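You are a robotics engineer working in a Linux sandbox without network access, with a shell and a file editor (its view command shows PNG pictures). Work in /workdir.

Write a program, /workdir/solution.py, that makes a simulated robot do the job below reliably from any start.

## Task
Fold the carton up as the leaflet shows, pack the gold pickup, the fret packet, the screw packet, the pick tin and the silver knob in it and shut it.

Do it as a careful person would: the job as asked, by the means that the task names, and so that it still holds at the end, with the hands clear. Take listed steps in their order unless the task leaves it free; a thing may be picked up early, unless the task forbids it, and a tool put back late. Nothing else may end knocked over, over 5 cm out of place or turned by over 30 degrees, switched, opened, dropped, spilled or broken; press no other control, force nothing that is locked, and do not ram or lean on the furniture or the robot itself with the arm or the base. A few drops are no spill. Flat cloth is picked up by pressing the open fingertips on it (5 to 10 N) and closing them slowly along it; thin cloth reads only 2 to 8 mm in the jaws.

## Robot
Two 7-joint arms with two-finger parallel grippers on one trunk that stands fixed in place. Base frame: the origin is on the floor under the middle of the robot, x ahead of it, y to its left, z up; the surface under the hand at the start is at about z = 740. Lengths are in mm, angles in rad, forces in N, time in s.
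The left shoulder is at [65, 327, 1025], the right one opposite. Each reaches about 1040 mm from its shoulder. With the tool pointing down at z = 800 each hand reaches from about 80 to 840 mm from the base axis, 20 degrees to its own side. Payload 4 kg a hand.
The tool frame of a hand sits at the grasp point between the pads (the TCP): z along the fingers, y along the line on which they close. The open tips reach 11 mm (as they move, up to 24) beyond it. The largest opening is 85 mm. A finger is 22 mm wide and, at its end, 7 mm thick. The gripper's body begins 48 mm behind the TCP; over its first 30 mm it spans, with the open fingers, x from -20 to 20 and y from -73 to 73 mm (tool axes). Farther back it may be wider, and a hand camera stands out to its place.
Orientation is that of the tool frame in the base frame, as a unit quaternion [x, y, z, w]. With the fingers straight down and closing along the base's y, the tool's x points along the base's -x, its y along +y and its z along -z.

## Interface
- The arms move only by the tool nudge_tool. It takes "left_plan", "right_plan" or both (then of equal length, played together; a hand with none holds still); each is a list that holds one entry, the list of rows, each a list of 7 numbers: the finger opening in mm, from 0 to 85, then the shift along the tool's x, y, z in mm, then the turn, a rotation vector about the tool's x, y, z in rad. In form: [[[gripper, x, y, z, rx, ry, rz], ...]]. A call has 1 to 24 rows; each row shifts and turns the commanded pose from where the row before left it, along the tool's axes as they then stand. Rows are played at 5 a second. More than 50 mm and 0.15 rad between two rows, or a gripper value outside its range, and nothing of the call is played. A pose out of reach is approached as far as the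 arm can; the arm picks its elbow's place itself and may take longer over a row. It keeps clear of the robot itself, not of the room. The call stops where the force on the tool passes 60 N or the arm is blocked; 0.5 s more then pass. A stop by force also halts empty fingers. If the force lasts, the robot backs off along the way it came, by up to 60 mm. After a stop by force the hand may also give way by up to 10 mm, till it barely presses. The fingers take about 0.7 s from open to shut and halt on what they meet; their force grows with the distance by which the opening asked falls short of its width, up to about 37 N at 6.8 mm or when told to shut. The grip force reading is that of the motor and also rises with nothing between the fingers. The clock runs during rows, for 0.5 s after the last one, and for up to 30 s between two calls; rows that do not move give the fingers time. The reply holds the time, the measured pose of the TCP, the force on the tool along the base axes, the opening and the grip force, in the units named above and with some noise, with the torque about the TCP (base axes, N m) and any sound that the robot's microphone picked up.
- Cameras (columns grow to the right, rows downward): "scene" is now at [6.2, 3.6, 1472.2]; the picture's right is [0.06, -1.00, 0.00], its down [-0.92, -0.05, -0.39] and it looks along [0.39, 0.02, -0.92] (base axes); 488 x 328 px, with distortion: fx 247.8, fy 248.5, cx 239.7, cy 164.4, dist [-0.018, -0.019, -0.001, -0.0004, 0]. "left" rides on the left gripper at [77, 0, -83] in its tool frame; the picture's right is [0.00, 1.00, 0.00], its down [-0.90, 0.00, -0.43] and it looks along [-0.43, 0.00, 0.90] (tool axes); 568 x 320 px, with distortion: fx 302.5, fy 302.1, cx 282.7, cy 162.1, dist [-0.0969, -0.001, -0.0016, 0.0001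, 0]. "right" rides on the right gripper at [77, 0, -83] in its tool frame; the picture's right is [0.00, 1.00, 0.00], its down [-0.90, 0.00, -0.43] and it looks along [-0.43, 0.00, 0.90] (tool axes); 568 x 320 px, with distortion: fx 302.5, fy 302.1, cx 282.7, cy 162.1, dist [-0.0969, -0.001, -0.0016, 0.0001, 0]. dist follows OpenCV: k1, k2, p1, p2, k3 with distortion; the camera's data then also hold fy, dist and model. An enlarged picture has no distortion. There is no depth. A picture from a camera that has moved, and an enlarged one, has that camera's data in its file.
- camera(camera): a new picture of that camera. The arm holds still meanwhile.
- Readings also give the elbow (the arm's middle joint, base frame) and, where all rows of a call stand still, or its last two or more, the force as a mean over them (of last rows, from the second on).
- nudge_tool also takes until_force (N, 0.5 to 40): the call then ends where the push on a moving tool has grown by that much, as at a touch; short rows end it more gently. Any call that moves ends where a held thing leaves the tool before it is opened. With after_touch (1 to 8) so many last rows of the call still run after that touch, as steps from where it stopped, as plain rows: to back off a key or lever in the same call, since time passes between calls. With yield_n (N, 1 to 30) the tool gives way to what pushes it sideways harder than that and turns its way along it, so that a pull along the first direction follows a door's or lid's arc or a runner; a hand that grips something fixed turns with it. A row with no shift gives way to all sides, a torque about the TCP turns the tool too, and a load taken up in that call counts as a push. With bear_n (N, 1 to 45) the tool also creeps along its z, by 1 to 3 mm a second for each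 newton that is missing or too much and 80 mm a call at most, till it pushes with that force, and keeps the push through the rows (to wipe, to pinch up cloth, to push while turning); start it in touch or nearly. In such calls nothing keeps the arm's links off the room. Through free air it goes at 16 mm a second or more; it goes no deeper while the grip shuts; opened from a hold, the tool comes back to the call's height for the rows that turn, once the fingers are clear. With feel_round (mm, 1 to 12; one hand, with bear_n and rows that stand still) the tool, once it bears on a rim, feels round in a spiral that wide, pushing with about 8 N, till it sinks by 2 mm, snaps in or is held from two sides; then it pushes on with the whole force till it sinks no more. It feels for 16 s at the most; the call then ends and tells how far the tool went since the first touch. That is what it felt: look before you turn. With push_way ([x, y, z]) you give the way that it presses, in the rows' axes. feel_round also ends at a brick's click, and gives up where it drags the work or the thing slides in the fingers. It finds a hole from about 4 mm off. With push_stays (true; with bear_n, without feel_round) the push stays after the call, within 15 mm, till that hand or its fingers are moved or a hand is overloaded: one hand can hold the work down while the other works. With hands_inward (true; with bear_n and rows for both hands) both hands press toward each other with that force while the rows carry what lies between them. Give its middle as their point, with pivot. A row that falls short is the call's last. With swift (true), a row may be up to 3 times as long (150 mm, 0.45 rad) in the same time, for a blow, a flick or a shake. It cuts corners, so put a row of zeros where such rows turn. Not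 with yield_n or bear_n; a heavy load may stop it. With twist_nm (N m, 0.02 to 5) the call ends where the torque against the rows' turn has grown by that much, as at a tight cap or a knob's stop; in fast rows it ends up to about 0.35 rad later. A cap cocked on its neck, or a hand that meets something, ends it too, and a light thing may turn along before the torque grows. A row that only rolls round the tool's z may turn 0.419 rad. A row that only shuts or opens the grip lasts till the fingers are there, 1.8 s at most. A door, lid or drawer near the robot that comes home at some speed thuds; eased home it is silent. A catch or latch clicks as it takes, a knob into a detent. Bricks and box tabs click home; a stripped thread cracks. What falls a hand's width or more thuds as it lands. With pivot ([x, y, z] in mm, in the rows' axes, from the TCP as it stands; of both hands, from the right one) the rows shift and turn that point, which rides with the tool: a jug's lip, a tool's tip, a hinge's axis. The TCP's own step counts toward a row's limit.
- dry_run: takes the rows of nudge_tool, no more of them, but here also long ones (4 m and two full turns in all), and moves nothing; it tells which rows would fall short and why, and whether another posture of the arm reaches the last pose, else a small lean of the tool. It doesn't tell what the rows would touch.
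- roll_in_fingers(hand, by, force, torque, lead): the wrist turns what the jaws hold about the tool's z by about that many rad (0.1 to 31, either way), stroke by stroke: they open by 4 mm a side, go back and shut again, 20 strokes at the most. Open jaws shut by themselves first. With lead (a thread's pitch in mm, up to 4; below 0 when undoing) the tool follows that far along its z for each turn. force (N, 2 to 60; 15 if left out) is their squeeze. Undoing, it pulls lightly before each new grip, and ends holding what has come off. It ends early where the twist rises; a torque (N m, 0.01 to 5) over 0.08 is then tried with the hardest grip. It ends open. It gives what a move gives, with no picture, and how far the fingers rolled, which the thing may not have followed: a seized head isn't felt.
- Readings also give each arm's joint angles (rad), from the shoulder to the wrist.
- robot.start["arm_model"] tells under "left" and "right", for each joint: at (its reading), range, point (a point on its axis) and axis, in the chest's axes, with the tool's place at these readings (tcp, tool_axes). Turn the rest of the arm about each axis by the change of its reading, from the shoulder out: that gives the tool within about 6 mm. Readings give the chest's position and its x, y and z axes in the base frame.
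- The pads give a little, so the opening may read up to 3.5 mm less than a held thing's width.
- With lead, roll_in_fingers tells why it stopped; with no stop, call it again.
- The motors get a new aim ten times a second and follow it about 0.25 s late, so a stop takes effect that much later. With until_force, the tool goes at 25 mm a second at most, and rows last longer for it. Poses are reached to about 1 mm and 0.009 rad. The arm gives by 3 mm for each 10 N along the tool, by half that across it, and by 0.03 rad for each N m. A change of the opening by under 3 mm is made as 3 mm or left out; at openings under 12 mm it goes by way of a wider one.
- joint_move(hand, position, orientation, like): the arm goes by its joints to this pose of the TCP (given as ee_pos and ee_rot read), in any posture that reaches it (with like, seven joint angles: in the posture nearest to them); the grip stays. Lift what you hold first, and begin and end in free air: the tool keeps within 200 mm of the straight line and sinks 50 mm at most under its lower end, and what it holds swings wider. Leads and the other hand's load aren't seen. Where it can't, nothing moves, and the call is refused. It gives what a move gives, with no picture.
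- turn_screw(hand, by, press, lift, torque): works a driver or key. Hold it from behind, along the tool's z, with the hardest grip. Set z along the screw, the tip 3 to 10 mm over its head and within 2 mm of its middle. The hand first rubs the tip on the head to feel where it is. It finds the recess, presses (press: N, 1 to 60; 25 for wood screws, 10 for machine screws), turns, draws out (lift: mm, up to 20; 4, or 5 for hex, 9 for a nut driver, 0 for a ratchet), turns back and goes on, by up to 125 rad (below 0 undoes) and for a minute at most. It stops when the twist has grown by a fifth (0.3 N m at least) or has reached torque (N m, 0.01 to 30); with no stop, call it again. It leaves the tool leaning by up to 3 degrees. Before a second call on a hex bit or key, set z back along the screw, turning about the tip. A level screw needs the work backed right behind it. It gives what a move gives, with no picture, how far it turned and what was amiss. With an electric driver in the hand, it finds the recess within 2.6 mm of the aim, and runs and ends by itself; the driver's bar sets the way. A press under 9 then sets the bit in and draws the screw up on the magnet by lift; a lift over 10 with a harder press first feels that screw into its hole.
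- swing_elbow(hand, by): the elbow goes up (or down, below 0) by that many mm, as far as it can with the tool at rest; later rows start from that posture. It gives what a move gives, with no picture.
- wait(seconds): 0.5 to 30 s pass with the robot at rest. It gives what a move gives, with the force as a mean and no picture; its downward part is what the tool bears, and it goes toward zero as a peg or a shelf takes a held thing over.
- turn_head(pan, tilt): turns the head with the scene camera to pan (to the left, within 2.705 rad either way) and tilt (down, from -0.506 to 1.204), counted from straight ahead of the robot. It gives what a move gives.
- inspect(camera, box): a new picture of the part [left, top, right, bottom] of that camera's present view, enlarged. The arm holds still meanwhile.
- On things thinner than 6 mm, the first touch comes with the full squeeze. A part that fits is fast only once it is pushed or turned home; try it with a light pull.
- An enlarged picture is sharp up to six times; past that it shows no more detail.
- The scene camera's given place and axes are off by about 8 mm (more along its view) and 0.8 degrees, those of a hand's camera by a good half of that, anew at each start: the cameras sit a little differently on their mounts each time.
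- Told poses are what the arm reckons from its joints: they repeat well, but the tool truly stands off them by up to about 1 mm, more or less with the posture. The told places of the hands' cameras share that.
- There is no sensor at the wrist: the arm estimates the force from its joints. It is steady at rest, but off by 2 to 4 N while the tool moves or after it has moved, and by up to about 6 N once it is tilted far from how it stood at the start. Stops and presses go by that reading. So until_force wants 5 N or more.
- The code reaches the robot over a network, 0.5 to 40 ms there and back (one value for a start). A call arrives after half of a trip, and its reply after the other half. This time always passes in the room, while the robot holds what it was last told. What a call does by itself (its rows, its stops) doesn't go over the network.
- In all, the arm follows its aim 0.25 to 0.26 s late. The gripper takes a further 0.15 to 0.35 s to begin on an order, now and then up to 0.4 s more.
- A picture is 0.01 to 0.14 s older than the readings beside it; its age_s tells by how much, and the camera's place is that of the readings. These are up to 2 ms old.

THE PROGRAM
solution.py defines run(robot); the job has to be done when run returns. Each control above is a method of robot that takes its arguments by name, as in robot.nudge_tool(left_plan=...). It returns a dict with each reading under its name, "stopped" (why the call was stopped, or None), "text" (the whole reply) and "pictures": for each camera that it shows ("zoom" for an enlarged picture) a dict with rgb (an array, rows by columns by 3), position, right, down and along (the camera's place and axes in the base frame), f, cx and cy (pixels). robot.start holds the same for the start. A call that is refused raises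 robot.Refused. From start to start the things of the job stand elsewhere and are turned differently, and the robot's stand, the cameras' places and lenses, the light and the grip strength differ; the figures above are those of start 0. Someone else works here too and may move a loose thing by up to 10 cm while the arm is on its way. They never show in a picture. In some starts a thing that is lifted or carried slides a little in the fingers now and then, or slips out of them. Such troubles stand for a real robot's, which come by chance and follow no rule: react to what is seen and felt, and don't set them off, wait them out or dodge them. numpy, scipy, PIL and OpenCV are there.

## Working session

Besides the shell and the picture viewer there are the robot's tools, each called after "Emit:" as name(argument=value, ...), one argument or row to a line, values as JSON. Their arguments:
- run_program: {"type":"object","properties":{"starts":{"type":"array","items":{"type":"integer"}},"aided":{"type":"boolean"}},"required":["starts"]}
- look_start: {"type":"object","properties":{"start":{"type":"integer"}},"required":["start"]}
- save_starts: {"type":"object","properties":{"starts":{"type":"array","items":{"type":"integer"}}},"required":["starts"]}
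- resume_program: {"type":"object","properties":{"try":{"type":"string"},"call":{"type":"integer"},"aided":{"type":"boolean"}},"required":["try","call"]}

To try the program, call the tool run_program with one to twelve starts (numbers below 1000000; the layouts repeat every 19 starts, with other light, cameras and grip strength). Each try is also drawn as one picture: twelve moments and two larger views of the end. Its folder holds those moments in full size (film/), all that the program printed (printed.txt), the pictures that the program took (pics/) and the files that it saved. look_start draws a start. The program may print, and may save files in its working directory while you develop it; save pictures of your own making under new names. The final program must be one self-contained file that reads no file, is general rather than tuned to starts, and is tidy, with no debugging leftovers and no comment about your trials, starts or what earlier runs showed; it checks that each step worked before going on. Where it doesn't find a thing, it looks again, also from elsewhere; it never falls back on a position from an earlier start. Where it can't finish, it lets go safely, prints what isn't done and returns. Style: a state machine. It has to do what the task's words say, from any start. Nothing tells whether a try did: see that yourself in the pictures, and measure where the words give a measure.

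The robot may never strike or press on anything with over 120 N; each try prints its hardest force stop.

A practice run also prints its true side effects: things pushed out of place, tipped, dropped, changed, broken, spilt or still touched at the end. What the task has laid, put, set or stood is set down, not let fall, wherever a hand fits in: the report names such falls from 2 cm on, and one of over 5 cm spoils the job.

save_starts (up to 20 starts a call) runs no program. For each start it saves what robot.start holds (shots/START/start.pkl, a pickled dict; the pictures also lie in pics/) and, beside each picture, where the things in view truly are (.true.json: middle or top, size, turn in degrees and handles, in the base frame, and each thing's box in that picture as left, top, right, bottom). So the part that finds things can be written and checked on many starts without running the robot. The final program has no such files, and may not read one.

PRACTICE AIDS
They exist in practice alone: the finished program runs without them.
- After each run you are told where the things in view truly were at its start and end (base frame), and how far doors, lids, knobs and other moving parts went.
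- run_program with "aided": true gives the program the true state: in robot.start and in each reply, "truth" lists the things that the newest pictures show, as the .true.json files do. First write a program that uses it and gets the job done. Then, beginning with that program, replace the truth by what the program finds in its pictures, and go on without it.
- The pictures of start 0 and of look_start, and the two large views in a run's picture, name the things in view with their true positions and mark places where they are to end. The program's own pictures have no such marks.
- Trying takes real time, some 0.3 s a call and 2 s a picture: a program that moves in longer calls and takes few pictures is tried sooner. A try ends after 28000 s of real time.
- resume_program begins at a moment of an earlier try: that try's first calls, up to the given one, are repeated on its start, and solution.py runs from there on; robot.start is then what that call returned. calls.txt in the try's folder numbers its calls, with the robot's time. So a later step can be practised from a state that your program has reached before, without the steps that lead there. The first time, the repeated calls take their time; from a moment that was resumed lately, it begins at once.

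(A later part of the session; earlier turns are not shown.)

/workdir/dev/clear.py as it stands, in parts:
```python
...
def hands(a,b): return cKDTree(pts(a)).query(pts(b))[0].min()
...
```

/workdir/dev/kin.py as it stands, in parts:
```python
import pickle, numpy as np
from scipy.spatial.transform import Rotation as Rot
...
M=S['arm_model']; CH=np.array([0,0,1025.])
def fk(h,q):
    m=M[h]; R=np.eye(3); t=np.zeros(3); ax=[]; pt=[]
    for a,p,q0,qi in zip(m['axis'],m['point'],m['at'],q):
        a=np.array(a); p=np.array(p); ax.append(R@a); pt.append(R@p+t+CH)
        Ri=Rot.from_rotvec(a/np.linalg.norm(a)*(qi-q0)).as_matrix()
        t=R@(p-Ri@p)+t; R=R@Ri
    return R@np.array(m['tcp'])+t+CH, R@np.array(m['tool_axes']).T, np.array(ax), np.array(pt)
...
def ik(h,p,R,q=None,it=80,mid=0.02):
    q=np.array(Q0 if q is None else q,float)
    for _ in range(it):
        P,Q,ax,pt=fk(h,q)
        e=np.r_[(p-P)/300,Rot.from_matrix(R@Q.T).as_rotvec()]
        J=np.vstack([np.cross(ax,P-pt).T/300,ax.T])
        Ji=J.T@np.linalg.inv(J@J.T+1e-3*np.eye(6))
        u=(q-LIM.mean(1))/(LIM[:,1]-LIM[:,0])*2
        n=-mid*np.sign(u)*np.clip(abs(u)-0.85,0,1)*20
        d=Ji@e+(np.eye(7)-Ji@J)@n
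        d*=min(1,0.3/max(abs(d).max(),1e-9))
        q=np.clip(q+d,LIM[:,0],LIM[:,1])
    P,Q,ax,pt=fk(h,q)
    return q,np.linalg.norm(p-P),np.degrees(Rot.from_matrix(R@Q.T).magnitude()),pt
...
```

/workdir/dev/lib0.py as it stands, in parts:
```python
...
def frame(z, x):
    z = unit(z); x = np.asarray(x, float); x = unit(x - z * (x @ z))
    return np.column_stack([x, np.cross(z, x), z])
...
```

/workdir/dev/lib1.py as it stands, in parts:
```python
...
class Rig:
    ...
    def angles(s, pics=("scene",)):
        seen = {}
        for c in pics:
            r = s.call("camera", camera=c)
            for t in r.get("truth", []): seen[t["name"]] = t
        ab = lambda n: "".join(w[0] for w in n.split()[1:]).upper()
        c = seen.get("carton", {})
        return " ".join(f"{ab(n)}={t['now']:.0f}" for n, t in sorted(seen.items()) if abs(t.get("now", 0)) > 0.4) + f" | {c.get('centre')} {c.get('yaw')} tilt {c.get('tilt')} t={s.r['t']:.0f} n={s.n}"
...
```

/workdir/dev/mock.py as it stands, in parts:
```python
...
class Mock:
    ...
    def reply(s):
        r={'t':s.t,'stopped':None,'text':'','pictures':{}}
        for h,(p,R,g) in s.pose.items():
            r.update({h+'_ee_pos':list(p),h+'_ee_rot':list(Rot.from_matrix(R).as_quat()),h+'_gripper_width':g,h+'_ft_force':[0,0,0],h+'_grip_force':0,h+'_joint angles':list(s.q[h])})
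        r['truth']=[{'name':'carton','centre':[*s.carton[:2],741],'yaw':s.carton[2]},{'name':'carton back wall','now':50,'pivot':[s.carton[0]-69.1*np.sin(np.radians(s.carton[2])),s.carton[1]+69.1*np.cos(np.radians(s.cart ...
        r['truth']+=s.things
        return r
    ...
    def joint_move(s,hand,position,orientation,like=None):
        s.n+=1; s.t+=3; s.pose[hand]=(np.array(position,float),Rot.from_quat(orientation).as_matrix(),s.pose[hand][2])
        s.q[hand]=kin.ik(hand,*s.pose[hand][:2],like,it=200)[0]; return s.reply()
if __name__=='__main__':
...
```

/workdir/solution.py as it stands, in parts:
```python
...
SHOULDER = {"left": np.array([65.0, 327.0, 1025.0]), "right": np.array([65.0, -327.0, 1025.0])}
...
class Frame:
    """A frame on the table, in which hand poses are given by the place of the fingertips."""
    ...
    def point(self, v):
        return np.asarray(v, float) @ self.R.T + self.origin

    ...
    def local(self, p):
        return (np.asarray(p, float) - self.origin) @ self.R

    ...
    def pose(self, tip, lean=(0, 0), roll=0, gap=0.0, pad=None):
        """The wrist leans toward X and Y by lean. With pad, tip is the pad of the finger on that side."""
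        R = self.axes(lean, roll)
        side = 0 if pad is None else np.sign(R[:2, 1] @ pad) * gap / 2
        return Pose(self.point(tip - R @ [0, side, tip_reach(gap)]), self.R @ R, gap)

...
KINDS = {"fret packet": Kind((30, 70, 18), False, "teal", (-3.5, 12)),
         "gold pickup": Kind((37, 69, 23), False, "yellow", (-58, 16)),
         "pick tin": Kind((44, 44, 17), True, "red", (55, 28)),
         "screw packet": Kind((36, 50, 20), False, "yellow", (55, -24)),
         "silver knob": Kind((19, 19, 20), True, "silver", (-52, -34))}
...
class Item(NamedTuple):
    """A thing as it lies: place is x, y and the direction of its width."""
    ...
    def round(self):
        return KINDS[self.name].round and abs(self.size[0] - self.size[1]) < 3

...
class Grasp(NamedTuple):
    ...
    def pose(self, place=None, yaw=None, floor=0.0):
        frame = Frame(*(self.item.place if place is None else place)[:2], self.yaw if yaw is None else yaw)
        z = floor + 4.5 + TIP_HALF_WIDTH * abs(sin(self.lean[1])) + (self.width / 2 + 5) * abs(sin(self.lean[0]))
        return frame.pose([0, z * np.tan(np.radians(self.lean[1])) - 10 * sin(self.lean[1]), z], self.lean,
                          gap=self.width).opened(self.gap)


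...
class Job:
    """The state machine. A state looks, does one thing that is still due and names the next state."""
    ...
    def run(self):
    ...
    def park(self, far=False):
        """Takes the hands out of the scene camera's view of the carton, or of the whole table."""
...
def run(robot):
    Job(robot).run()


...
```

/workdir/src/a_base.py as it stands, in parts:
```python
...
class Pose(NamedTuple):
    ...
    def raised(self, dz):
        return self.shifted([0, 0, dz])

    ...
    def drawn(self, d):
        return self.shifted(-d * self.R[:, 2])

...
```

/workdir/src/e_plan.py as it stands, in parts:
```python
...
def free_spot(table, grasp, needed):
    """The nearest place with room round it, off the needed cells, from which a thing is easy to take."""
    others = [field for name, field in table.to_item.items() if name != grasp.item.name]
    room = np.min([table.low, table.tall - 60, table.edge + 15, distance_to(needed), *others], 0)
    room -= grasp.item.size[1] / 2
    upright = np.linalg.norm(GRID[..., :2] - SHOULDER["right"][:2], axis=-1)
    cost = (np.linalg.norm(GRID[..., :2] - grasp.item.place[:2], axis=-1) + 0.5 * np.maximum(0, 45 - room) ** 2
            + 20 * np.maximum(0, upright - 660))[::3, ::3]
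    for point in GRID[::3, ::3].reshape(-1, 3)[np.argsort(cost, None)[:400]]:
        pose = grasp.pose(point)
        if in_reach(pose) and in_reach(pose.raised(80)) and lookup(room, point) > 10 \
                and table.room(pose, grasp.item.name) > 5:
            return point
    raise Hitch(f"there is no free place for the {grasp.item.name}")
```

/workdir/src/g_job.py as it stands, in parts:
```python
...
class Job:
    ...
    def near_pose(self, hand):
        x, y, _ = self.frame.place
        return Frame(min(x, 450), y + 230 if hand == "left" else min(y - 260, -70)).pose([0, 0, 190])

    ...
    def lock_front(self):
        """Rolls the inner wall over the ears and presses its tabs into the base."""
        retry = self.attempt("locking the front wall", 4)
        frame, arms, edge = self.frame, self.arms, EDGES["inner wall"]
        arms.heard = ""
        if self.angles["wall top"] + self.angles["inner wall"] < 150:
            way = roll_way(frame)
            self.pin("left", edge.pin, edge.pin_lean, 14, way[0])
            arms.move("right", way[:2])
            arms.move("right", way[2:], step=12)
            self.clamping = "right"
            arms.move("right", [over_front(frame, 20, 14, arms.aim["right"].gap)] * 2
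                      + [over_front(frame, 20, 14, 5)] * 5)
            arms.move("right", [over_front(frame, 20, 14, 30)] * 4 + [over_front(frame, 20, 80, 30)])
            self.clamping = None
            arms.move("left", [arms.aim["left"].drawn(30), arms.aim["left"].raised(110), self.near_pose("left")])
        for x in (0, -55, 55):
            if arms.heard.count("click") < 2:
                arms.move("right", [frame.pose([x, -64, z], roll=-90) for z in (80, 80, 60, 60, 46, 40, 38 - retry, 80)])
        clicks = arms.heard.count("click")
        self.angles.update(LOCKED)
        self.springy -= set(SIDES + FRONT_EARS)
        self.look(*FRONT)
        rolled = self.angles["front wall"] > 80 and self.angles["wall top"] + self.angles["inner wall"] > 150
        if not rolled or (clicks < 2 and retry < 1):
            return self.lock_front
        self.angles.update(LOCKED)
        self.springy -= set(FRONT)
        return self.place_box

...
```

View /workdir/tmp/a.png

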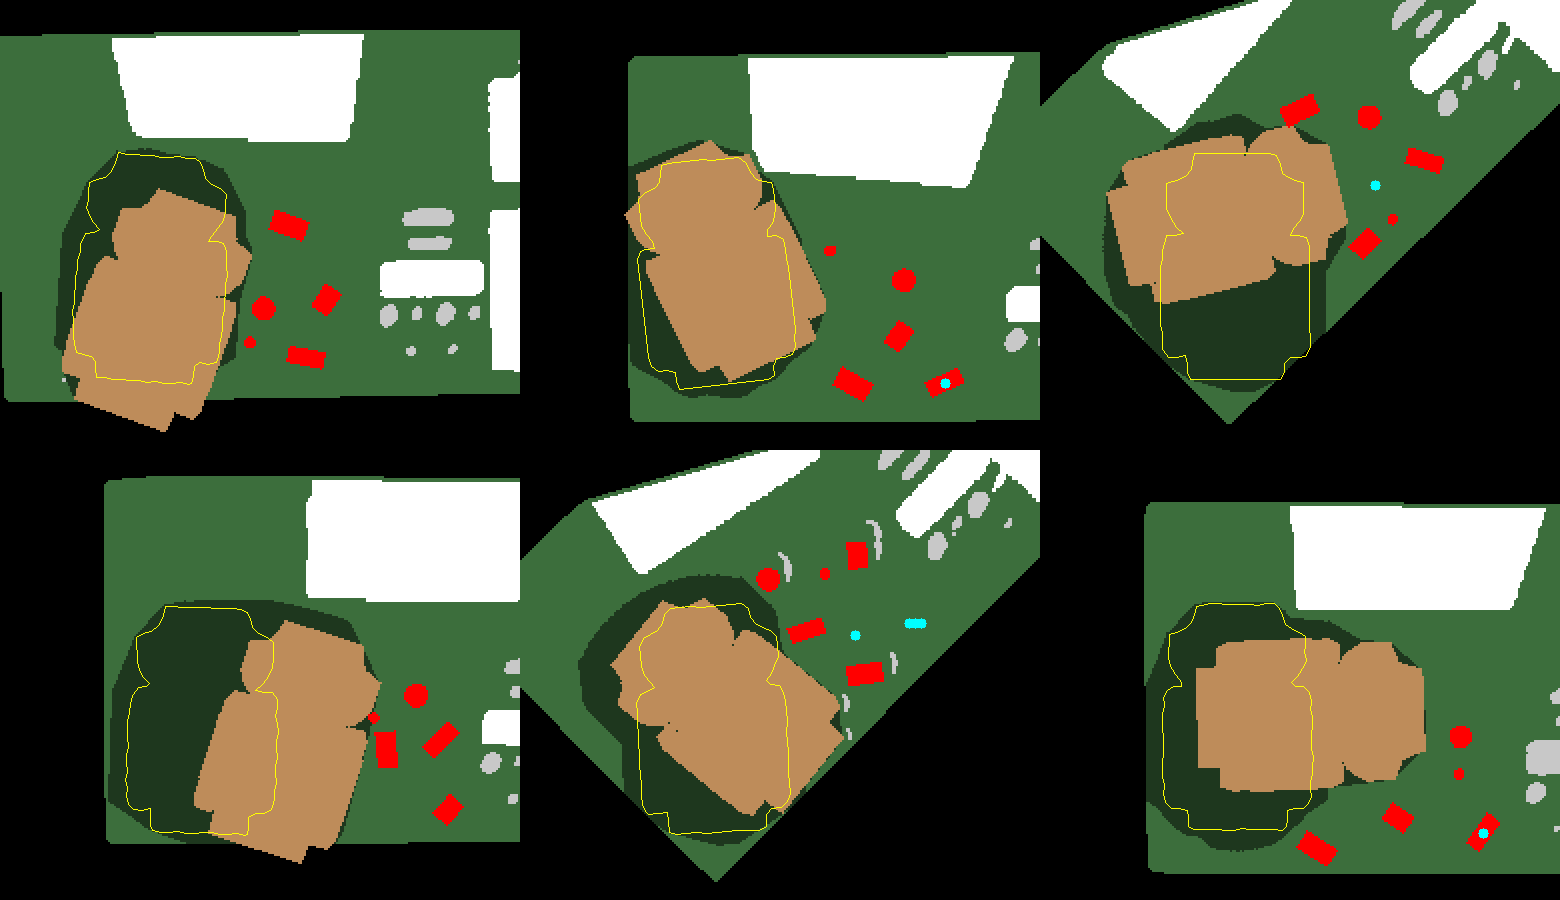

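```bash
cd /workdir; python - <<'EOF'
import re
p='src/e_plan.py'; s=open(p).read()
s=s.replace("+ 20 * np.maximum(0, upright - 660))[::3, ::3]","+ 20 * np.maximum(0, abs(upright - 490) - 170))[::3, ::3]")
open(p,'w').write(s)
EOF
cat > dev/mock2.py <<'EOF'
"""whole job on the kinematic stand-in with perfect vision"""
import sys; sys.path.insert(0,'/workdir/dev')
import numpy as np, mock, types
from t1 import truth
from rect import load
np.set_printoptions(precision=0,suppress=True,linewidth=200)
ns={}; exec(compile(''.join(open(f'/workdir/src/{n}.py').read() for n in ('a_base','b_carton','c_vision','d_items','e_plan','f_moves','g_job')),'solution.py','exec'),ns)
g=types.SimpleNamespace(**ns)
def job(blank,box,limit=14):
    m=mock.Mock(blank,limit=limit); m.where=lambda:' < '.join(f'{f.name}:{f.lineno}' for f in __import__('traceback').extract_stack()[::-1] if f.filename=='solution.py' and f.name not in('call','go','move','run'))[:70]
    J=g.Job
    class K(J):
        def locate(s):
            if s.frame is None: s.frame=g.Frame(*blank)
        def measure(s,p,n): return {'side':88,'ear':90,'wing':95}.get(n.split()[-1],s.angles[n])
        def bring(s,site,mover,longest):
            s.park(far=True)
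            if site is g.BOX_SITE: mover(np.array(box,float))
            else: mover(s.frame.place+0.1); s.frame=g.Frame(*blank)
            return True
        def calibrate(s):
            try: J.calibrate(s)
            except Exception as e: pass
            return s.fold_sides
        def map_table(s):
            s.park(far=True)
            items={n:g.Item(n,np.array([450,-100.-20*i,-150]),k.size) for i,(n,k) in enumerate(g.KINDS.items()) if n not in s.packed}
            s.table=types.SimpleNamespace(items=items,room=lambda *a:20)
        def sight(s,p,allowed,least=0): return s.table.items
        def check_hold(s,gr): pass
    j=K(m); j.eyes.shoot=lambda n:None; j.arms.gap=lambda h:9
    a=j.arms; oc=a.call
    def call(n,**k): r=oc(n,**k); a.heard+='click click'; return r
    a.call=call
    j.run(); print('t',round(m.t),'calls',m.n)
if __name__=='__main__':
    v=[float(a) for a in sys.argv[1:]]; job(v[:3],v[3:6],*v[6:])
EOF
time python dev/mock2.py 465 165 -90 400 180 -90
```

```text
!! call 6 [drag_blank:1204 < place_blank:1327] right REACH row 24 90mm 9deg q=[175. -76.  92.  87.  76.  81.  89.]
!! call 7 [calibrate:1338] right REACH row 6 255mm 27deg q=[175. -60.  92.  74.  61.  96.  83.] HANDS 2mm row 5/6
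!! call 8 [calibrate:1338] right REACH row 12 302mm 29deg q=[175. -64.  93.  61.  66. 100.   3.] HANDS 1mm row 2/12
!! call 9 [calibrate:1338] right REACH row 12 241mm 22deg q=[175. -65.  94.  52.  68. 102. -71.] HANDS 1mm row 1/12
!! call 10 [park:1072 < calibrate:1340] right REACH row 1 241mm 22deg q=[175. -65.  94.  52.  68. 102. -71.]
!! call 11 [park:1072 < calibrate:1340] right REACH row 15 7mm 1deg q=[175. -59.  92.  79.  59.  94.  31.]
!! call 12 [pin:1146 < take_up:1155 < crease:1170 < fold_sides:1359] right REACH row 11 103mm 10deg q=[175. -89.  92.  98. 102.  65.  74.]
!! call 13 [take_up:1160 < crease:1170 < fold_sides:1359] right REACH row 8 111mm 10deg q=[175. -89.  92.  98. 102.  65.  74.]
!! call 15 [take_up:1162 < crease:1170 < fold_sides:1359] right REACH row 5 103mm 10deg q=[175. -89.  92.  98. 102.  65.  74.]
!! call 19 [park:1072 < look:1109 < fold_sides:1355] right REACH row 4 49mm 5deg q=[175. -70.  92.  99.  80.  61.  80.]
!! call 20 [pin:1146 < take_up:1155 < crease:1170 < fold_sides:1359] right REACH row 11 38mm 4deg q=[175. -73.  92.  88.  73.  82.  94.]
!! call 21 [take_up:1160 < crease:1170 < fold_sides:1359] right REACH row 8 59mm 6deg q=[175. -84.  92.  89.  84.  81.  90.]
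!! call 22 [take_up:1161 < crease:1170 < fold_sides:1359] right REACH row 4 55mm 6deg q=[175. -76.  92.  87.  76.  79.  92.]
!! call 28 [pin:1146 < crease_ear:1185 < ear_due:1368 < fold_ears:1375] right REACH row 11 132mm 13deg q=[175. -86.  92. 101. 102.  73.  69.]
!! call 32 [park:1072 < look:1109 < fold_ears:1373] right REACH row 6 2mm 0deg q=[175. -62.  92. 102.  72.  69.  83.]
!! call 33 [pin:1146 < crease_ear:1185 < ear_due:1368 < fold_ears:1375] right REACH row 11 95mm 9deg q=[175. -76.  92.  71.  76.  92. 105.]
!! call 34 [crease_ear:1187 < ear_due:1368 < fold_ears:1375] right REACH row 14 168mm 17deg q=[175. -84.  93.  67.  74.  92. 101.]
!! call 36 [crease_ear:1191 < ear_due:1368 < fold_ears:1375] right REACH row 7 216mm 20deg q=[175. -78.  93.  52.  73.  98. 112.]
!! call 37 [park:1072 < look:1109 < fold_ears:1373] right REACH row 7 40mm 4deg q=[175. -68.  92.  72.  64.  96. 108.]
!! call 38 [pin:1146 < crease_ear:1185 < ear_due:1368 < fold_ears:1375] right REACH row 11 127mm 12deg q=[175. -87.  92.  73.  73.  73. 103.]
!! call 41 [park:1072 < look:1109 < fold_ears:1373] right REACH row 6 13mm 1deg q=[175. -69.  92.  80.  58.  80. 105.]
!! call 42 [pin:1146 < crease_ear:1185 < ear_due:1368 < fold_ears:1375] right REACH row 11 76mm 9deg q=[175. -70.  92. 101.  71.  84.  77.]
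!! call 43 [crease_ear:1187 < ear_due:1368 < fold_ears:1375] right REACH row 14 178mm 19deg q=[175. -82.  92.  96.  91.  90.  70.]
!! call 44 [crease_ear:1191 < ear_due:1368 < fold_ears:1375] right REACH row 7 175mm 21deg q=[175. -69.  92. 101.  76.  87.  65.]
!! call 45 [park:1072 < look:1109 < fold_ears:1373] right REACH row 6 44mm 6deg q=[175. -58.  92. 103.  64.  82.  79.]
!! call 46 [pin:1146 < take_up:1155 < raise_front:1382] right REACH row 19 248mm 30deg q=[175. -70.  92. 102.  76.  87. -36.]
!! call 47 [take_up:1160 < raise_front:1382] right REACH row 8 248mm 29deg q=[175. -82.  92. 103.  88.  90. -38.]
!! call 48 [take_up:1161 < raise_front:1382] right REACH row 4 252mm 29deg q=[175. -73.  92. 102.  82.  90. -36.]
!! call 49 [take_up:1162 < raise_front:1382] right REACH row 5 303mm 39deg q=[175. -82.  93. 114.  95. 101. -57.]
!! call 50 [raise_front:1385] right REACH row 9 293mm 32deg q=[175. -77.  94. 105. 101. 103. -39.]
!! call 52 [raise_front:1387] right REACH row 8 273mm 32deg q=[175. -62.  92. 102.  79.  94. -37.]
!! call 53 [park:1072 < look:1109 < raise_front:1378] right REACH row 11 10mm 1deg q=[175. -52.  92. 102.  63.  78.  38.]
!! call 54 [pin:1146 < lock_front:1398] right REACH row 19 280mm 36deg q=[175. -64.  92. 108.  76.  91. -47.]
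!! call 55 [lock_front:1399] right REACH row 3 312mm 42deg q=[175. -74.  93. 116.  86.  98. -61.]
!! call 56 [lock_front:1400] right REACH row 6 315mm 40deg q=[175. -73.  93. 114.  89. 101. -57.]
!! call 57 [lock_front:1400] right REACH row 24 222mm 23deg q=[175. -81.  92.  87.  81.  88. -15.]
!! call 58 [lock_front:1402] right REACH row 7 222mm 23deg q=[175. -82.  92.  87.  82.  88. -16.]
!! call 59 [lock_front:1404] right REACH row 6 222mm 24deg q=[175. -73.  92.  85.  73.  89. -13.]
!! call 60 [lock_front:1406] HANDS 6mm row 5/9
!! call 61 [park:1072 < look:1109 < lock_front:1413] right REACH row 10 3mm 0deg q=[175. -59.  92.  93.  59.  87.  61.]
!! call 63 [pull_box:1210 < place_box:1422] right REACH row 20 245mm 26deg q=[175. -81.  92.  85.  80.  88. -16.]
!! call 64 [pull_box:1212 < place_box:1422] right REACH row 4 245mm 26deg q=[175. -80.  92.  85.  80.  88. -16.]
!! call 65 [pull_box:1216 < place_box:1422] right REACH row 7 266mm 30deg q=[175. -79.  92.  93.  80.  87. -27.]
!! call 66 [pull_box:1217 < place_box:1422] right REACH row 6 266mm 30deg q=[175. -70.  92.  89.  70.  88. -23.]
!! call 67 [park:1072 < look:1109 < crease_lid:1426] right REACH row 11 9mm 1deg q=[175. -54.  92.  99.  55.  83.  63.]
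!! call 68 [pin:1146 < take_up:1155 < crease:1170 < crease_lid:1432] right REACH row 13 118mm 10deg q=[175. -89.  92.  77.  91.  62.  98.]
!! call 69 [take_up:1160 < crease:1170 < crease_lid:1432] right REACH row 8 127mm 10deg q=[175. -89.  92.  76.  91.  62.  98.]
!! call 71 [take_up:1162 < crease:1170 < crease_lid:1432] right REACH row 5 118mm 10deg q=[175. -89.  92.  77.  91.  62.  98.]
!! call 75 [park:1072 < look:1109 < crease_lid:1426] right REACH row 5 17mm 2deg q=[175. -73.  92.  80.  73.  65. 103.]
!! call 76 [pin:1146 < take_up:1155 < crease:1170 < crease_lid:1432] right REACH row 13 120mm 11deg q=[175. -78.  93.  62.  75.  88. 113.]
!! call 77 [take_up:1160 < crease:1170 < crease_lid:1432] right REACH row 8 135mm 12deg q=[175. -85.  93.  63.  82.  84. 110.]
!! call 78 [take_up:1161 < crease:1170 < crease_lid:1432] right REACH row 4 131mm 11deg q=[175. -80.  93.  62.  76.  83. 112.]
!! call 79 [take_up:1162 < crease:1170 < crease_lid:1432] right REACH row 5 45mm 4deg q=[175. -85.  93.  70.  78.  72. 113.]
!! call 80 [crease:1171 < crease_lid:1432] right REACH row 13 34mm 3deg q=[175. -88.  92.  71.  75.  61. 115.]
!! call 82 [crease:1176 < crease_lid:1432] right REACH row 4 17mm 1deg q=[175. -84.  93.  72.  73.  66. 114.]
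!! call 84 [pin:1146 < take_up:1155 < crease:1170 < crease_lid:1436] right REACH row 19 134mm 12deg q=[175. -89.  92.  92. 113.  74.  77.]
!! call 85 [take_up:1160 < crease:1170 < crease_lid:1436] right REACH row 8 133mm 11deg q=[175. -89.  92.  91. 112.  73.  78.]
!! call 87 [take_up:1162 < crease:1170 < crease_lid:1436] left REACH row 2 6mm 1deg q=[175. -82. 104.  31.  68. 102.  64.] right REACH row 4 134mm 12deg q=[175. -89.  92.  92. 113.  74.  77.]
!! call 90 [park:1072 < look:1109 < crease_lid:1426] right REACH row 7 9mm 1deg q=[175. -66.  92.  97.  84.  71.  84.]
!! call 91 [pin:1146 < raise_lid:1447] right REACH row 12 159mm 17deg q=[175. -85.  92. 111. 105.  80.  55.]
!! call 95 [raise_lid:1454] left REACH row 5 10mm 1deg q=[140. -43.  93. 145. 102.  66.  61.]
!! call 97 [raise_lid:1463] left REACH row 3 9mm 1deg q=[175. -81. 109.  31.  59. 108. 154.]
!! call 100 [park:1072 < look:1109 < raise_lid:1441] right REACH row 8 8mm 1deg q=[175. -45.  92. 104.  58.  67.  82.]
!! call 107 [set_down:1280 < pack:1490] right REACH row 8 200mm 21deg q=[175. -74.  92.  82.  74.  90.  82.]
!! call 108 [set_down:1282 < pack:1490] right REACH row 7 198mm 21deg q=[175. -83.  92.  85.  83.  88.  80.]
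!! call 109 [set_down:1285 < pack:1490] right REACH row 7 202mm 21deg q=[175. -70.  92.  80.  70.  91.  84.]
!! call 110 [look_in_box:1314 < pack:1492] right REACH row 2 266mm 28deg q=[175. -67.  92.  81.  67.  91.  76.]
!! call 111 [park:1072 < pack:1470] right REACH row 7 15mm 2deg q=[175. -45.  92.  94.  46.  86.  91.]
!! call 117 [set_down:1280 < pack:1490] right REACH row 12 325mm 34deg q=[175. -74.  92.  82.  74.  90.  70.]
!! call 118 [set_down:1282 < pack:1490] right REACH row 7 323mm 34deg q=[175. -83.  92.  85.  83.  88.  67.]
!! call 119 [set_down:1285 < pack:1490] right REACH row 7 326mm 34deg q=[175. -70.  92.  80.  69.  91.  71.]
!! call 120 [look_in_box:1314 < pack:1492] right REACH row 2 266mm 28deg q=[175. -67.  92.  81.  67.  91.  76.]
!! call 121 [park:1072 < pack:1470] right REACH row 7 15mm 2deg q=[175. -45.  92.  94.  46.  86.  91.]
!! call 127 [set_down:1280 < pack:1490] right REACH row 15 269mm 27deg q=[175. -75.  92.  80.  75.  90.  78.]
!! call 128 [set_down:1282 < pack:1490] right REACH row 7 267mm 27deg q=[175. -83.  92.  82.  83.  89.  76.]
!! call 129 [set_down:1285 < pack:1490] right REACH row 7 271mm 28deg q=[175. -70.  92.  77.  70.  92.  80.]
!! call 130 [look_in_box:1314 < pack:1492] right REACH row 1 266mm 28deg q=[175. -67.  92.  81.  67.  91.  76.]
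!! call 131 [park:1072 < pack:1470] right REACH row 7 15mm 2deg q=[175. -45.  92.  94.  46.  86.  91.]
!! call 137 [set_down:1280 < pack:1490] right REACH row 16 335mm 33deg q=[175. -76.  92.  75.  75.  91.  77.]
!! call 138 [set_down:1282 < pack:1490] right REACH row 7 332mm 33deg q=[175. -84.  92.  77.  83.  89.  75.]
!! call 139 [set_down:1285 < pack:1490] right REACH row 7 338mm 33deg q=[175. -71.  92.  73.  71.  93.  79.]
!! call 140 [look_in_box:1314 < pack:1492] right REACH row 2 266mm 28deg q=[175. -67.  92.  81.  67.  91.  76.]
!! call 141 [park:1072 < pack:1470] right REACH row 7 15mm 2deg q=[175. -45.  92.  94.  46.  86.  91.]
!! call 147 [set_down:1280 < pack:1490] right REACH row 15 199mm 22deg q=[175. -73.  92.  90.  73.  88.  74.]
!! call 148 [set_down:1282 < pack:1490] right REACH row 7 199mm 22deg q=[175. -82.  92.  93.  82.  87.  70.]
!! call 149 [set_down:1285 < pack:1490] right REACH row 7 199mm 22deg q=[175. -68.  92.  88.  67.  89.  76.]
!! call 150 [look_in_box:1314 < pack:1492] right REACH row 2 266mm 28deg q=[175. -67.  92.  81.  67.  91.  76.]
!! call 151 [park:1072 < pack:1470] right REACH row 7 15mm 2deg q=[175. -45.  92.  94.  46.  86.  91.]
!! call 153 [shut:1510] right REACH row 18 255mm 29deg q=[175. -80.  93. 113.  99.  85.  42.]
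!! call 155 [shut:1513] right REACH row 4 251mm 29deg q=[175. -55.  92. 108.  74.  76.  48.]
!! call 157 [shut:1517] right REACH row 6 294mm 34deg q=[175. -68.  92.  99.  76.  90.  53.]
!! call 159 [shut:1523] right REACH row 5 290mm 33deg q=[175. -70.  92.  97.  79.  91.  56.]
!! call 160 [shut:1525] right REACH row 4 293mm 34deg q=[175. -74.  92. 100.  83.  91.  53.]
!! call 161 [shut:1527] right REACH row 3 293mm 34deg q=[175. -75.  92. 100.  83.  91.  52.]
!! call 162 [shut:1529] right REACH row 4 297mm 36deg q=[175. -65.  92. 100.  73.  90.  51.]
!! call 166 [park:1072 < look:1109 < shut:1496] right REACH row 12 7mm 1deg q=[175. -49.  92. 100.  52.  82.  88.]
t 412 calls 167
real	2m2.689s
user	1m57.855s
sys	0m0.198s
```

```bash
cd /workdir; head -c 1500 runs/037_start19/calls.txt; echo; cat runs/037_start19/printed.txt | head -20; cat dev/s1.py; python - <<'EOF'
import sys; sys.path.insert(0,'dev')
import kin, numpy as np
np.set_printoptions(precision=0,suppress=True,linewidth=200)
print(np.degrees(kin.LIM).T); print(np.degrees(kin.M['right']['range']).T)
D=np.diag([-1.,1,-1])
for h,y in (('left',450),('right',-450),('right',-74)):
    q,e,a,pt=kin.ik(h,np.array([300,y,1051.]),D,kin.Q0,it=200); print(h,np.degrees(q),e,pt[3])
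EOF
```

```text
1 3.4 s joint_move
2 4.6 s nudge_tool
3 9.4 s joint_move
4 10.7 s nudge_tool
5 12.1 s turn_head
6 12.1 s camera
7 12.1 s inspect
8 12.1 s inspect
9 12.2 s inspect
10 15.8 s nudge_tool
11 15.8 s camera
12 18.5 s nudge_tool
13 18.5 s camera
14 21.3 s nudge_tool
15 21.3 s camera
16 26.2 s nudge_tool
17 26.2 s camera
18 28.8 s nudge_tool
19 28.8 s camera
20 31.5 s nudge_tool
21 31.5 s camera
22 33.8 s nudge_tool
23 33.8 s camera
24 37.3 s nudge_tool
25 37.3 s camera

left [-1.6  0.7 -2.1  1.8  0.6  1.7  2.6] 4.6 [ 0. -0.  0.]
right [-1.6  0.7 -2.1  1.8  0.6  1.7  2.6] 10.7 [0. 0. 0.]
['amber volume knob', 'black tone knob', 'box leaflet', 'fret packet', 'gold pickup', 'knurled gold stud', 'knurled switch nut', 'pick tin', 'saddle bridge', 'screw packet', 'silver knob', 'thumbwheel post']
def run(robot):
    A = Arms(robot); T = {}
    def cam(c):
        r = A.call("camera", camera=c)
        for t in r.get("truth", []): T[t["name"]] = t
        return r["pictures"][c]
    park = {h: Frame(300, -450 * SIGN[h]).pose([0, 0, 310]) for h in HANDS}
    for h in HANDS:
        A.jump(h, park[h]); print(h, np.round(A.reply[h + "_joint angles"], 1), A.reply["t"], np.round(A.lag(h)))
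    A.call("turn_head", pan=0.0, tilt=0.98)
    cam("scene")
    A.call("inspect", camera="scene", box=[94, 50, 394, 252])
    A.call("inspect", camera="scene", box=[220, 70, 400, 191])
    A.call("inspect", camera="scene", box=[220, 130, 400, 251])
    c = T["carton"]; C = Frame(*c["centre"][:2], c["yaw"])
    m = C.point([0, 57, 0])
    for roll in (0, -90, -180):
        A.move("right", [Frame(min(m[0], 540), min(m[1], 170)).pose([0, 0, 230], roll=roll, gap=85)]); cam("right")
    for k, name in enumerate(["gold pickup", "fret packet", "screw packet", "pick tin", "silver knob"]):
        t = T[name]; d = np.array(t["centre"][:2]) - SHOULDER["right"][:2]; r = np.linalg.norm(d)
        lean = np.degrees(np.arcsin(max(0, r - 690) / 333)); u = -d / r
        F = Frame(*t["centre"][:2]); l = F.R.T[:2, :2] @ u * lean
        A.move("right", [F.pose([0, 0, 10], lean=l, roll=[0, -40, -90, -130, -20][k] if lean == 0 else 0, gap=85).drawn(80)]); cam("right")
        if np.linalg.norm(A.lag("right")) > 3: print(name, r, lean, A.lag("right"))
    print(sorted(n for n in T if "carton" not in n))
[[-175. -126. -175.    2. -175. -117. -175.]
 [ 175.  126.  175.  145.  175.  117.  175.]]
[[-175. -126. -175.    2. -175. -117. -175.]
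 [ 175.  126.  175.  145.  175.  117.  175.]]
left [ 83. -44.  58. 112.  36.  95. 149.] 4.911530064835728e-05 [  35.  617. 1332.]
right [ 83. -44.  58. 112.  36.  94. 149.] 4.913334119418506e-05 [  35. -617. 1332.]
right [  0.  13. -57.  97.  11.  76. 121.] 2.49399488080602e-13 [ 147. -338. 1437.]
```

```bash
cd /workdir; sed -i 's/s.q\[hand\]=kin.ik(hand,\*s.pose\[hand\]\[:2\],like,it=200)\[0\]/s.q[hand]=kin.ik(hand,*s.pose[hand][:2],[-1.6,0.7,-2.1,1.8,0.6,1.7,2.6],it=200)[0]/' dev/mock.py
python - <<'EOF'
p='/workdir/dev/kin.py'; s=open(p).read()
s=s.replace("Ri=Rot.from_rotvec(a/np.linalg.norm(a)*(qi-q0)).as_matrix()","Ri=cv2.Rodrigues(a/np.linalg.norm(a)*(qi-q0))[0]").replace("import pickle, numpy as np","import pickle, numpy as np, cv2")
s=s.replace("Rot.from_matrix(R@Q.T).as_rotvec()]","cv2.Rodrigues(R@Q.T)[0].ravel()]\n        if _>1 and abs(e).max()<3e-4: break")
open(p,'w').write(s)
EOF
(time python dev/mock2.py 465 165 -90 400 180 -90) 2>&1 | cut -c1-200 | head -30
```

```text
!! call 7 [calibrate:1338] HANDS 2mm row 5/6
!! call 8 [calibrate:1338] HANDS 1mm row 2/12
!! call 9 [calibrate:1338] HANDS 1mm row 1/12
!! call 60 [lock_front:1406] HANDS 6mm row 5/9
t 412 calls 167

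real	0m19.359s
user	0m19.398s
sys	0m0.133s
```

```bash
cd /workdir; python - <<'EOF'
p='src/g_job.py'; s=open(p).read()
s=s.replace('''[arms.aim["left"].drawn(30), arms.aim["left"].raised(110), self.near_pose("left")]''','''[arms.aim["left"].drawn(120), self.near_pose("left")]''')
open(p,'w').write(s)
p='dev/mock2.py'; s=open(p).read()
s=s.replace("else: mover(s.frame.place+0.1); s.frame=g.Frame(*blank)","else: mover(s.frame.place+0.1); s.frame=g.Frame(*blank)\n            s.park(far=True)")
open(p,'w').write(s)
EOF
run(){ echo "== $*"; python dev/mock2.py $* 2>&1 | cut -c1-170 | head -9; }
(run 445 20 -102 370 40 -102;  run 445 260 -102 370 270 -102; run 530 20 -102 420 40 -102; run 530 260 -102 420 270 -102) > tmp/o1 &
(run 445 20 -78 370 40 -78;  run 445 260 -78 370 270 -78; run 530 20 -78 420 40 -78; run 530 260 -78 420 270 -78) > tmp/o2; wait; cat tmp/o1 tmp/o2
```

```text
== 445 20 -102 370 40 -102
!! call 49 [take_up:1162 < raise_front:1382] right TRUNK row 5 wrist [ 192.   53. 1062.]
!! call 54 [pin:1146 < lock_front:1398] right TRUNK row 20 wrist [ 192.   53. 1168.]
!! call 55 [lock_front:1399] right TRUNK row 3 wrist [ 165.   59. 1104.]
!! call 56 [lock_front:1400] right TRUNK row 6 wrist [ 184.   55. 1107.]
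!! call 57 [lock_front:1400] right TRUNK row 2 wrist [ 191.   53. 1109.]
!! call 60 [lock_front:1406] left REACH row 3 72mm 12deg q=[ 33.  86. -58.   2.  48. 117. 166.]
!! call 88 [take_up:1162 < crease:1170 < crease_lid:1436] left REACH row 3 119mm 21deg q=[ 30.  93. -26.   2.  24. 117.  80.]
!! call 90 [crease:1176 < crease_lid:1436] left REACH row 7 58mm 10deg q=[ 28.  84. -20.   2.  17. 117.  76.]
!! call 91 [park:1072 < look:1109 < crease_lid:1426] left REACH row 3 52mm 7deg q=[ 26.  82.  13.   2. -18. 117.  72.]
== 445 260 -102 370 270 -102
!! call 70 [pin:1146 < take_up:1155 < crease:1170 < crease_lid:1432] right REACH row 14 203mm 17deg q=[175. -89.  92.  83. 103.  66.  70.]
!! call 71 [take_up:1160 < crease:1170 < crease_lid:1432] right REACH row 8 211mm 17deg q=[175. -89.  92.  82. 103.  66.  71.]
!! call 73 [take_up:1162 < crease:1170 < crease_lid:1432] right REACH row 5 203mm 17deg q=[175. -89.  92.  83. 103.  66.  70.]
!! call 77 [park:1072 < look:1109 < crease_lid:1426] right REACH row 9 9mm 1deg q=[175. -59.  92.  96.  63.  76.  84.]
!! call 78 [pin:1146 < take_up:1155 < crease:1170 < crease_lid:1432] right REACH row 13 159mm 15deg q=[175. -76.  92.  71.  77.  86.  88.]
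!! call 79 [take_up:1160 < crease:1170 < crease_lid:1432] right REACH row 8 176mm 16deg q=[175. -85.  92.  71.  85.  83.  86.]
!! call 80 [take_up:1161 < crease:1170 < crease_lid:1432] right REACH row 4 172mm 15deg q=[175. -79.  92.  71.  80.  81.  87.]
!! call 81 [take_up:1162 < crease:1170 < crease_lid:1432] right REACH row 5 92mm 8deg q=[175. -85.  92.  81.  86.  71.  84.]
!! call 82 [crease:1171 < crease_lid:1432] right REACH row 13 86mm 7deg q=[175. -87.  92.  82.  90.  58.  83.]
== 530 20 -102 420 40 -102
!! call 46 [pin:1146 < take_up:1155 < raise_front:1382] left REACH row 20 162mm 29deg q=[  33.   79. -155.    2.  147.  106.  169.]
!! call 47 [take_up:1160 < raise_front:1382] left REACH row 8 132mm 24deg q=[  33.   81. -154.    2.  145.  107.  168.]
!! call 49 [take_up:1162 < raise_front:1382] left REACH row 5 162mm 29deg q=[  33.   79. -155.    2.  147.  106.  169.]
!! call 53 [park:1072 < look:1109 < raise_front:1378] left REACH row 6 15mm 3deg q=[ 12.  77. -71.  22.  53. 117. 153.]
!! call 54 [pin:1146 < lock_front:1398] left REACH row 20 162mm 29deg q=[  33.   78. -155.    2.  147.  106.  169.]
!! call 60 [lock_front:1406] left REACH row 5 21mm 4deg q=[ 16.  80. -97.  17.  81. 117. 150.] HANDS 5mm row 6/11
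!! call 67 [park:1072 < place_box:1422] right REACH row 14 0mm 1deg q=[ -9.  -6.   3. 114.   0.  72. 175.]
!! call 85 [pin:1146 < take_up:1155 < crease:1170 < crease_lid:1436] left REACH row 17 115mm 22deg q=[  36.   77. -118.    2.  120.   99.   84.]
!! call 86 [take_up:1160 < crease:1170 < crease_lid:1436] left REACH row 6 8mm 2deg q=[  28.   87. -150.    2.  148.  100.   74.]
== 530 260 -102 420 270 -102
!! call 35 [crease_ear:1187 < ear_due:1368 < fold_ears:1375] right REACH row 12 103mm 18deg q=[  49.   82. -133.    2.  126.   94.  130.]
!! call 37 [crease_ear:1191 < ear_due:1368 < fold_ears:1375] right REACH row 7 232mm 33deg q=[  48.   67. -154.    2.  151.   89.  133.]
!! call 38 [park:1072 < look:1109 < fold_ears:1373] right REACH row 5 78mm 13deg q=[  39.   73. -152.    2.  149.  101.  133.]
!! call 47 [pin:1146 < take_up:1155 < raise_front:1382] left REACH row 13 16mm 5deg q=[-11.  77. -62.  27.  55. 117. 175.]
!! call 55 [pin:1146 < lock_front:1398] left REACH row 13 16mm 5deg q=[-11.  77. -62.  27.  55. 117. 175.]
!! call 61 [lock_front:1406] left REACH row 3 78mm 12deg q=[ 16.  85. -75.   2.  79. 117. 175.] HANDS 5mm row 6/11
!! call 64 [pull_box:1210 < place_box:1422] right REACH row 20 19mm 3deg q=[ 57.  81. -41.   2.  41.  99.  22.]
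!! call 99 [raise_lid:1463] left REACH row 2 0mm 3deg q=[  6.  86. -71.   8.  70. 113. 175.]
!! call 102 [park:1072 < look:1109 < raise_lid:1441] left REACH row 7 0mm 5deg q=[-31.  70. -96.  40.  81. 109. 175.]
== 445 20 -78 370 40 -78
!! call 48 [take_up:1162 < raise_front:1382] right TRUNK row 4 wrist [ 180.  -57. 1062.]
!! call 54 [lock_front:1399] right TRUNK row 3 wrist [ 174.  -58. 1104.]
!! call 55 [lock_front:1400] right TRUNK row 6 wrist [ 192.  -54. 1107.]
!! call 78 [take_up:1161 < crease:1170 < crease_lid:1432] right REACH row 3 16mm 1deg q=[175. -82.  92.  72.  78.  85. 123.]
!! call 107 [set_down:1280 < pack:1490] right REACH row 8 40mm 5deg q=[175. -70.  93. 100.  71.  84.  94.]
!! call 108 [set_down:1282 < pack:1490] right REACH row 7 43mm 5deg q=[175. -81.  92. 102.  82.  86.  90.]
!! call 109 [set_down:1285 < pack:1490] right REACH row 7 37mm 4deg q=[175. -65.  92.  97.  65.  85.  97.]
!! call 110 [look_in_box:1314 < pack:1492] right REACH row 2 94mm 12deg q=[175. -60.  92.  99.  60.  83.  88.]
!! call 111 [park:1072 < pack:1470] right REACH row 3 44mm 6deg q=[175. -49.  92.  97.  50.  84.  97.]
== 445 260 -78 370 270 -78
!! call 34 [crease_ear:1187 < ear_due:1368 < fold_ears:1375] right REACH row 12 15mm 3deg q=[  50.   86. -137.    2.  131.  101.  142.]
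!! call 36 [crease_ear:1191 < ear_due:1368 < fold_ears:1375] right REACH row 7 232mm 34deg q=[  54.   66. -153.    2.  152.   90.  151.]
!! call 37 [park:1072 < look:1109 < fold_ears:1373] right REACH row 5 28mm 5deg q=[  44.   76. -150.    2.  147.  107.  149.]
!! call 79 [take_up:1161 < crease:1170 < crease_lid:1432] right REACH row 3 27mm 4deg q=[ 45.  85. -65.   2.  59.  92. 148.]
!! call 94 [raise_lid:1452] left REACH row 19 10mm 1deg q=[-48.  44. -74. 145. 112.  62.  57.]
!! call 96 [raise_lid:1454] left REACH row 5 56mm 7deg q=[-55.  36. -88. 145. 101.  60.  56.]
!! call 138 [set_down:1280 < pack:1490] right REACH row 20 48mm 9deg q=[ 68.  82. -64.   2.  66. 100. 131.]
!! call 139 [set_down:1282 < pack:1490] right REACH row 3 5mm 1deg q=[ 65.  84. -73.   2.  73.  96. 126.]
!! call 140 [set_down:1285 < pack:1490] right REACH row 7 86mm 19deg q=[ 73.  78. -89.   2.  92. 101. 137.]
== 530 20 -78 420 40 -78
!! call 59 [lock_front:1406] left REACH row 3 182mm 34deg q=[ 32.  92. -59.   2.  47. 117. 166.]
!! call 76 [pin:1146 < take_up:1155 < crease:1170 < crease_lid:1432] right REACH row 14 24mm 2deg q=[175. -78.  93.  59.  74.  89. 136.]
!! call 77 [take_up:1160 < crease:1170 < crease_lid:1432] right REACH row 8 34mm 3deg q=[175. -85.  93.  61.  80.  85. 133.]
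!! call 78 [take_up:1161 < crease:1170 < crease_lid:1432] right REACH row 4 30mm 3deg q=[175. -81.  92.  60.  74.  86. 135.]
!! call 97 [raise_lid:1463] left REACH row 2 2mm 0deg q=[ 14.  87. -49.   2.  39. 111. 150.]
!! call 107 [set_down:1280 < pack:1490] right REACH row 8 38mm 4deg q=[175. -72.  93.  91.  72.  87. 102.]
!! call 108 [set_down:1282 < pack:1490] right REACH row 7 39mm 4deg q=[175. -82.  92.  94.  82.  87.  99.]
!! call 109 [set_down:1285 < pack:1490] right REACH row 7 38mm 4deg q=[175. -67.  92.  89.  67.  88. 105.]
!! call 110 [look_in_box:1314 < pack:1492] right REACH row 2 89mm 10deg q=[175. -63.  92.  92.  63.  87.  95.]
== 530 260 -78 420 270 -78
!! call 33 [pin:1146 < crease_ear:1185 < ear_due:1368 < fold_ears:1375] right REACH row 14 143mm 21deg q=[  45.   73. -151.    2.  152.   90.  156.]
!! call 34 [crease_ear:1187 < ear_due:1368 < fold_ears:1375] right REACH row 14 235mm 34deg q=[  52.   72. -155.    2.  151.   88.  154.]
!! call 36 [crease_ear:1191 < ear_due:1368 < fold_ears:1375] right REACH row 7 384mm 51deg q=[  54.   57. -154.    2.  155.   83.  157.]
!! call 37 [park:1072 < look:1109 < fold_ears:1373] right REACH row 6 168mm 26deg q=[  45.   66. -152.    2.  152.   97.  156.]
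!! call 38 [pin:1146 < crease_ear:1185 < ear_due:1368 < fold_ears:1375] right REACH row 13 123mm 18deg q=[  46.   82. -154.    2.  133.   84.  155.]
!! call 41 [park:1072 < look:1109 < fold_ears:1373] right REACH row 4 69mm 12deg q=[  42.   76. -152.    2.  132.   96.  152.]
!! call 60 [lock_front:1406] left REACH row 3 43mm 8deg q=[ -0.  83. -59.   2.  49. 117. 165.]
!! call 77 [pin:1146 < take_up:1155 < crease:1170 < crease_lid:1432] right REACH row 15 188mm 26deg q=[  46.   71. -154.    2.  150.   85.  156.]
!! call 78 [take_up:1160 < crease:1170 < crease_lid:1432] right REACH row 8 183mm 24deg q=[  47.   77. -155.    2.  149.   79.  155.]
```

```bash
cd /workdir; cat > dev/mock3.py <<'EOF'
"""records all poses in the carton's frame; stretch over sites"""
import sys; sys.path.insert(0,'/workdir/dev')
import mock2, mock, kin, numpy as np, traceback, pickle, clear as K
from mock2 import g
from scipy.spatial.transform import Rotation as Rot
REC=[]; cur={}
def nudge(s,left_plan=None,right_plan=None,**kw):
    st=[f for f in traceback.extract_stack() if f.filename=='solution.py' and f.name not in('call','go','move','run')]
    tag=st[0].name+'/'+st[-1].name+':'+str(st[-1].lineno); s.n+=1; F=cur['j'].frame
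    plans={h:p[0] for h,p in(('left',left_plan),('right',right_plan)) if p}; worst=(1e9,0)
    for i in range(len(next(iter(plans.values())))):
        for h,rows in plans.items():
            gp,*d=rows[i]; p,R,_=s.pose[h]; s.pose[h]=(p+R@d[:3],R@Rot.from_rotvec(d[3:]).as_matrix(),gp)
            p,R,_=s.pose[h]
            if F and p[2]<740+150 and 'park' not in tag: REC.append((tag,h,F.local(p-309*R[:,2])))
        if np.linalg.norm(s.pose['left'][0]-s.pose['right'][0])<420: worst=min(worst,(K.hands(s.pose['left'],s.pose['right']),i+1))
    if worst[0]<18: print('HANDS',tag,worst)
    return s.reply()
mock.Mock.nudge_tool=nudge
oi=g.Job.__init__
def init(s,r): oi(s,r); cur['j']=s
g.Job.__init__=init
mock2.job([465,165,-90],[400,180,-90])
q=np.array([0,0,0,np.radians(2),0,0,0]); pt=kin.fk('left',q)[3]; print('max stretch',np.linalg.norm(pt[5]-pt[1]),pt[1])
q[3]=np.radians(145); pt=kin.fk('left',q)[3]; print('min',np.linalg.norm(pt[5]-pt[1]))
def table(states,xs,ys,yaws):
    R=[r for r in REC if r[0].split('/')[0] in states]; W=np.array([r[2] for r in R]); S=np.array([g.SHOULDER[r[1]] for r in R])
    for yaw in yaws:
        print('yaw',yaw)
        for x in xs:
            row=[]
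            for y in ys:
                P=g.Frame(x,y,yaw).point(W); d=np.linalg.norm(P-S,axis=1); t=np.hypot(*P[:,:2].T)
                row.append(f'{d.max():.0f}{R[d.argmax()][1][0]}{R[d.argmax()][0].split(":")[1]} {d.min():.0f} {t.min():.0f}')
            print('  ',x,' | '.join(row))
table(('fold_sides','fold_ears','raise_front','lock_front'),(445,470,500,530),(40,100,165,210,260),(-102,-90,-78))
table(('crease_lid','raise_lid','pack','shut'),(370,400,420),(40,100,165,210,260),(-102,-90,-78))
EOF
python dev/mock3.py
```

```text
HANDS raise_front/raise_front:1385 (np.float64(16.794853784355592), 9)
HANDS raise_front/raise_front:1387 (np.float64(16.794853784355592), 1)
HANDS lock_front/lock_front:1404 (np.float64(15.215588592434841), 5)
t 63 calls 169
max stretch 735.0756418222518 [  60.  335. 1025.]
min 243.27011559886063
yaw -102
   445 732l1406 322 173 | 708l1406 292 175 | 687l1406 271 198 | 678r1191 263 225 | 712r1191 264 257
   470 754l1406 342 197 | 731l1406 315 199 | 710l1406 294 220 | 700l1406 288 244 | 730r1191 288 275
   500 781l1406 364 227 | 759l1406 342 229 | 739l1406 323 247 | 729l1406 317 269 | 752r1191 317 299
   530 808l1406 381 257 | 787l1406 369 258 | 768l1406 352 275 | 758l1406 346 294 | 774r1191 347 322
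yaw -90
   445 709l1406 312 165 | 690l1406 288 182 | 681r1191 261 196 | 709r1191 250 211 | 743r1191 246 236
   470 732l1406 322 190 | 713l1406 309 205 | 700r1191 284 220 | 728r1191 274 233 | 761r1191 270 257
   500 760l1406 337 219 | 742l1406 335 233 | 727l1406 312 249 | 751r1191 303 261 | 782r1191 299 282
   530 788l1406 354 249 | 770l1406 362 261 | 756l1406 341 279 | 774r1191 332 290 | 805r1191 329 309
yaw -78
   445 680l1406 289 178 | 670r1191 287 175 | 709r1191 258 194 | 739r1191 244 218 | 773r1191 235 238
   470 704l1406 303 202 | 690r1191 309 200 | 728r1191 281 217 | 757r1191 267 239 | 790r1191 259 262
   500 732l1406 322 232 | 718l1406 334 230 | 751r1191 308 245 | 779r1191 296 264 | 812r1191 289 290
   530 761l1406 342 262 | 747l1406 360 260 | 775r1191 336 273 | 802r1191 325 290 | 834r1191 318 316
yaw -102
   370 749l1463 255 182 | 724l1463 265 194 | 702l1463 243 226 | 697r1285 235 244 | 740r1285 236 256
   400 776l1463 281 212 | 752l1463 291 223 | 731l1463 269 251 | 719l1463 262 274 | 754r1285 263 284
   420 794l1463 299 232 | 770l1463 308 242 | 750l1463 287 268 | 739l1463 280 293 | 764r1285 281 304
yaw -90
   370 720l1463 304 194 | 700l1463 267 194 | 685l1463 235 215 | 696r1285 222 238 | 739r1285 218 271
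   400 748l1463 325 224 | 729l1463 289 224 | 714l1463 260 242 | 710r1285 249 263 | 753r1285 245 293
   420 766l1463 339 244 | 748l1463 305 244 | 734l1463 278 260 | 727l1463 267 280 | 762r1285 263 308
yaw -78
   370 682l1463 314 220 | 669l1463 273 210 | 665r1146 236 219 | 693r1161 218 235 | 736r1285 208 262
   400 711l1463 330 249 | 698l1463 294 240 | 690l1463 260 248 | 715r1161 243 262 | 749r1285 234 286
   420 731l1463 342 268 | 718l1463 308 260 | 710l1463 276 267 | 731r1161 261 281 | 763r1161 252 303
```

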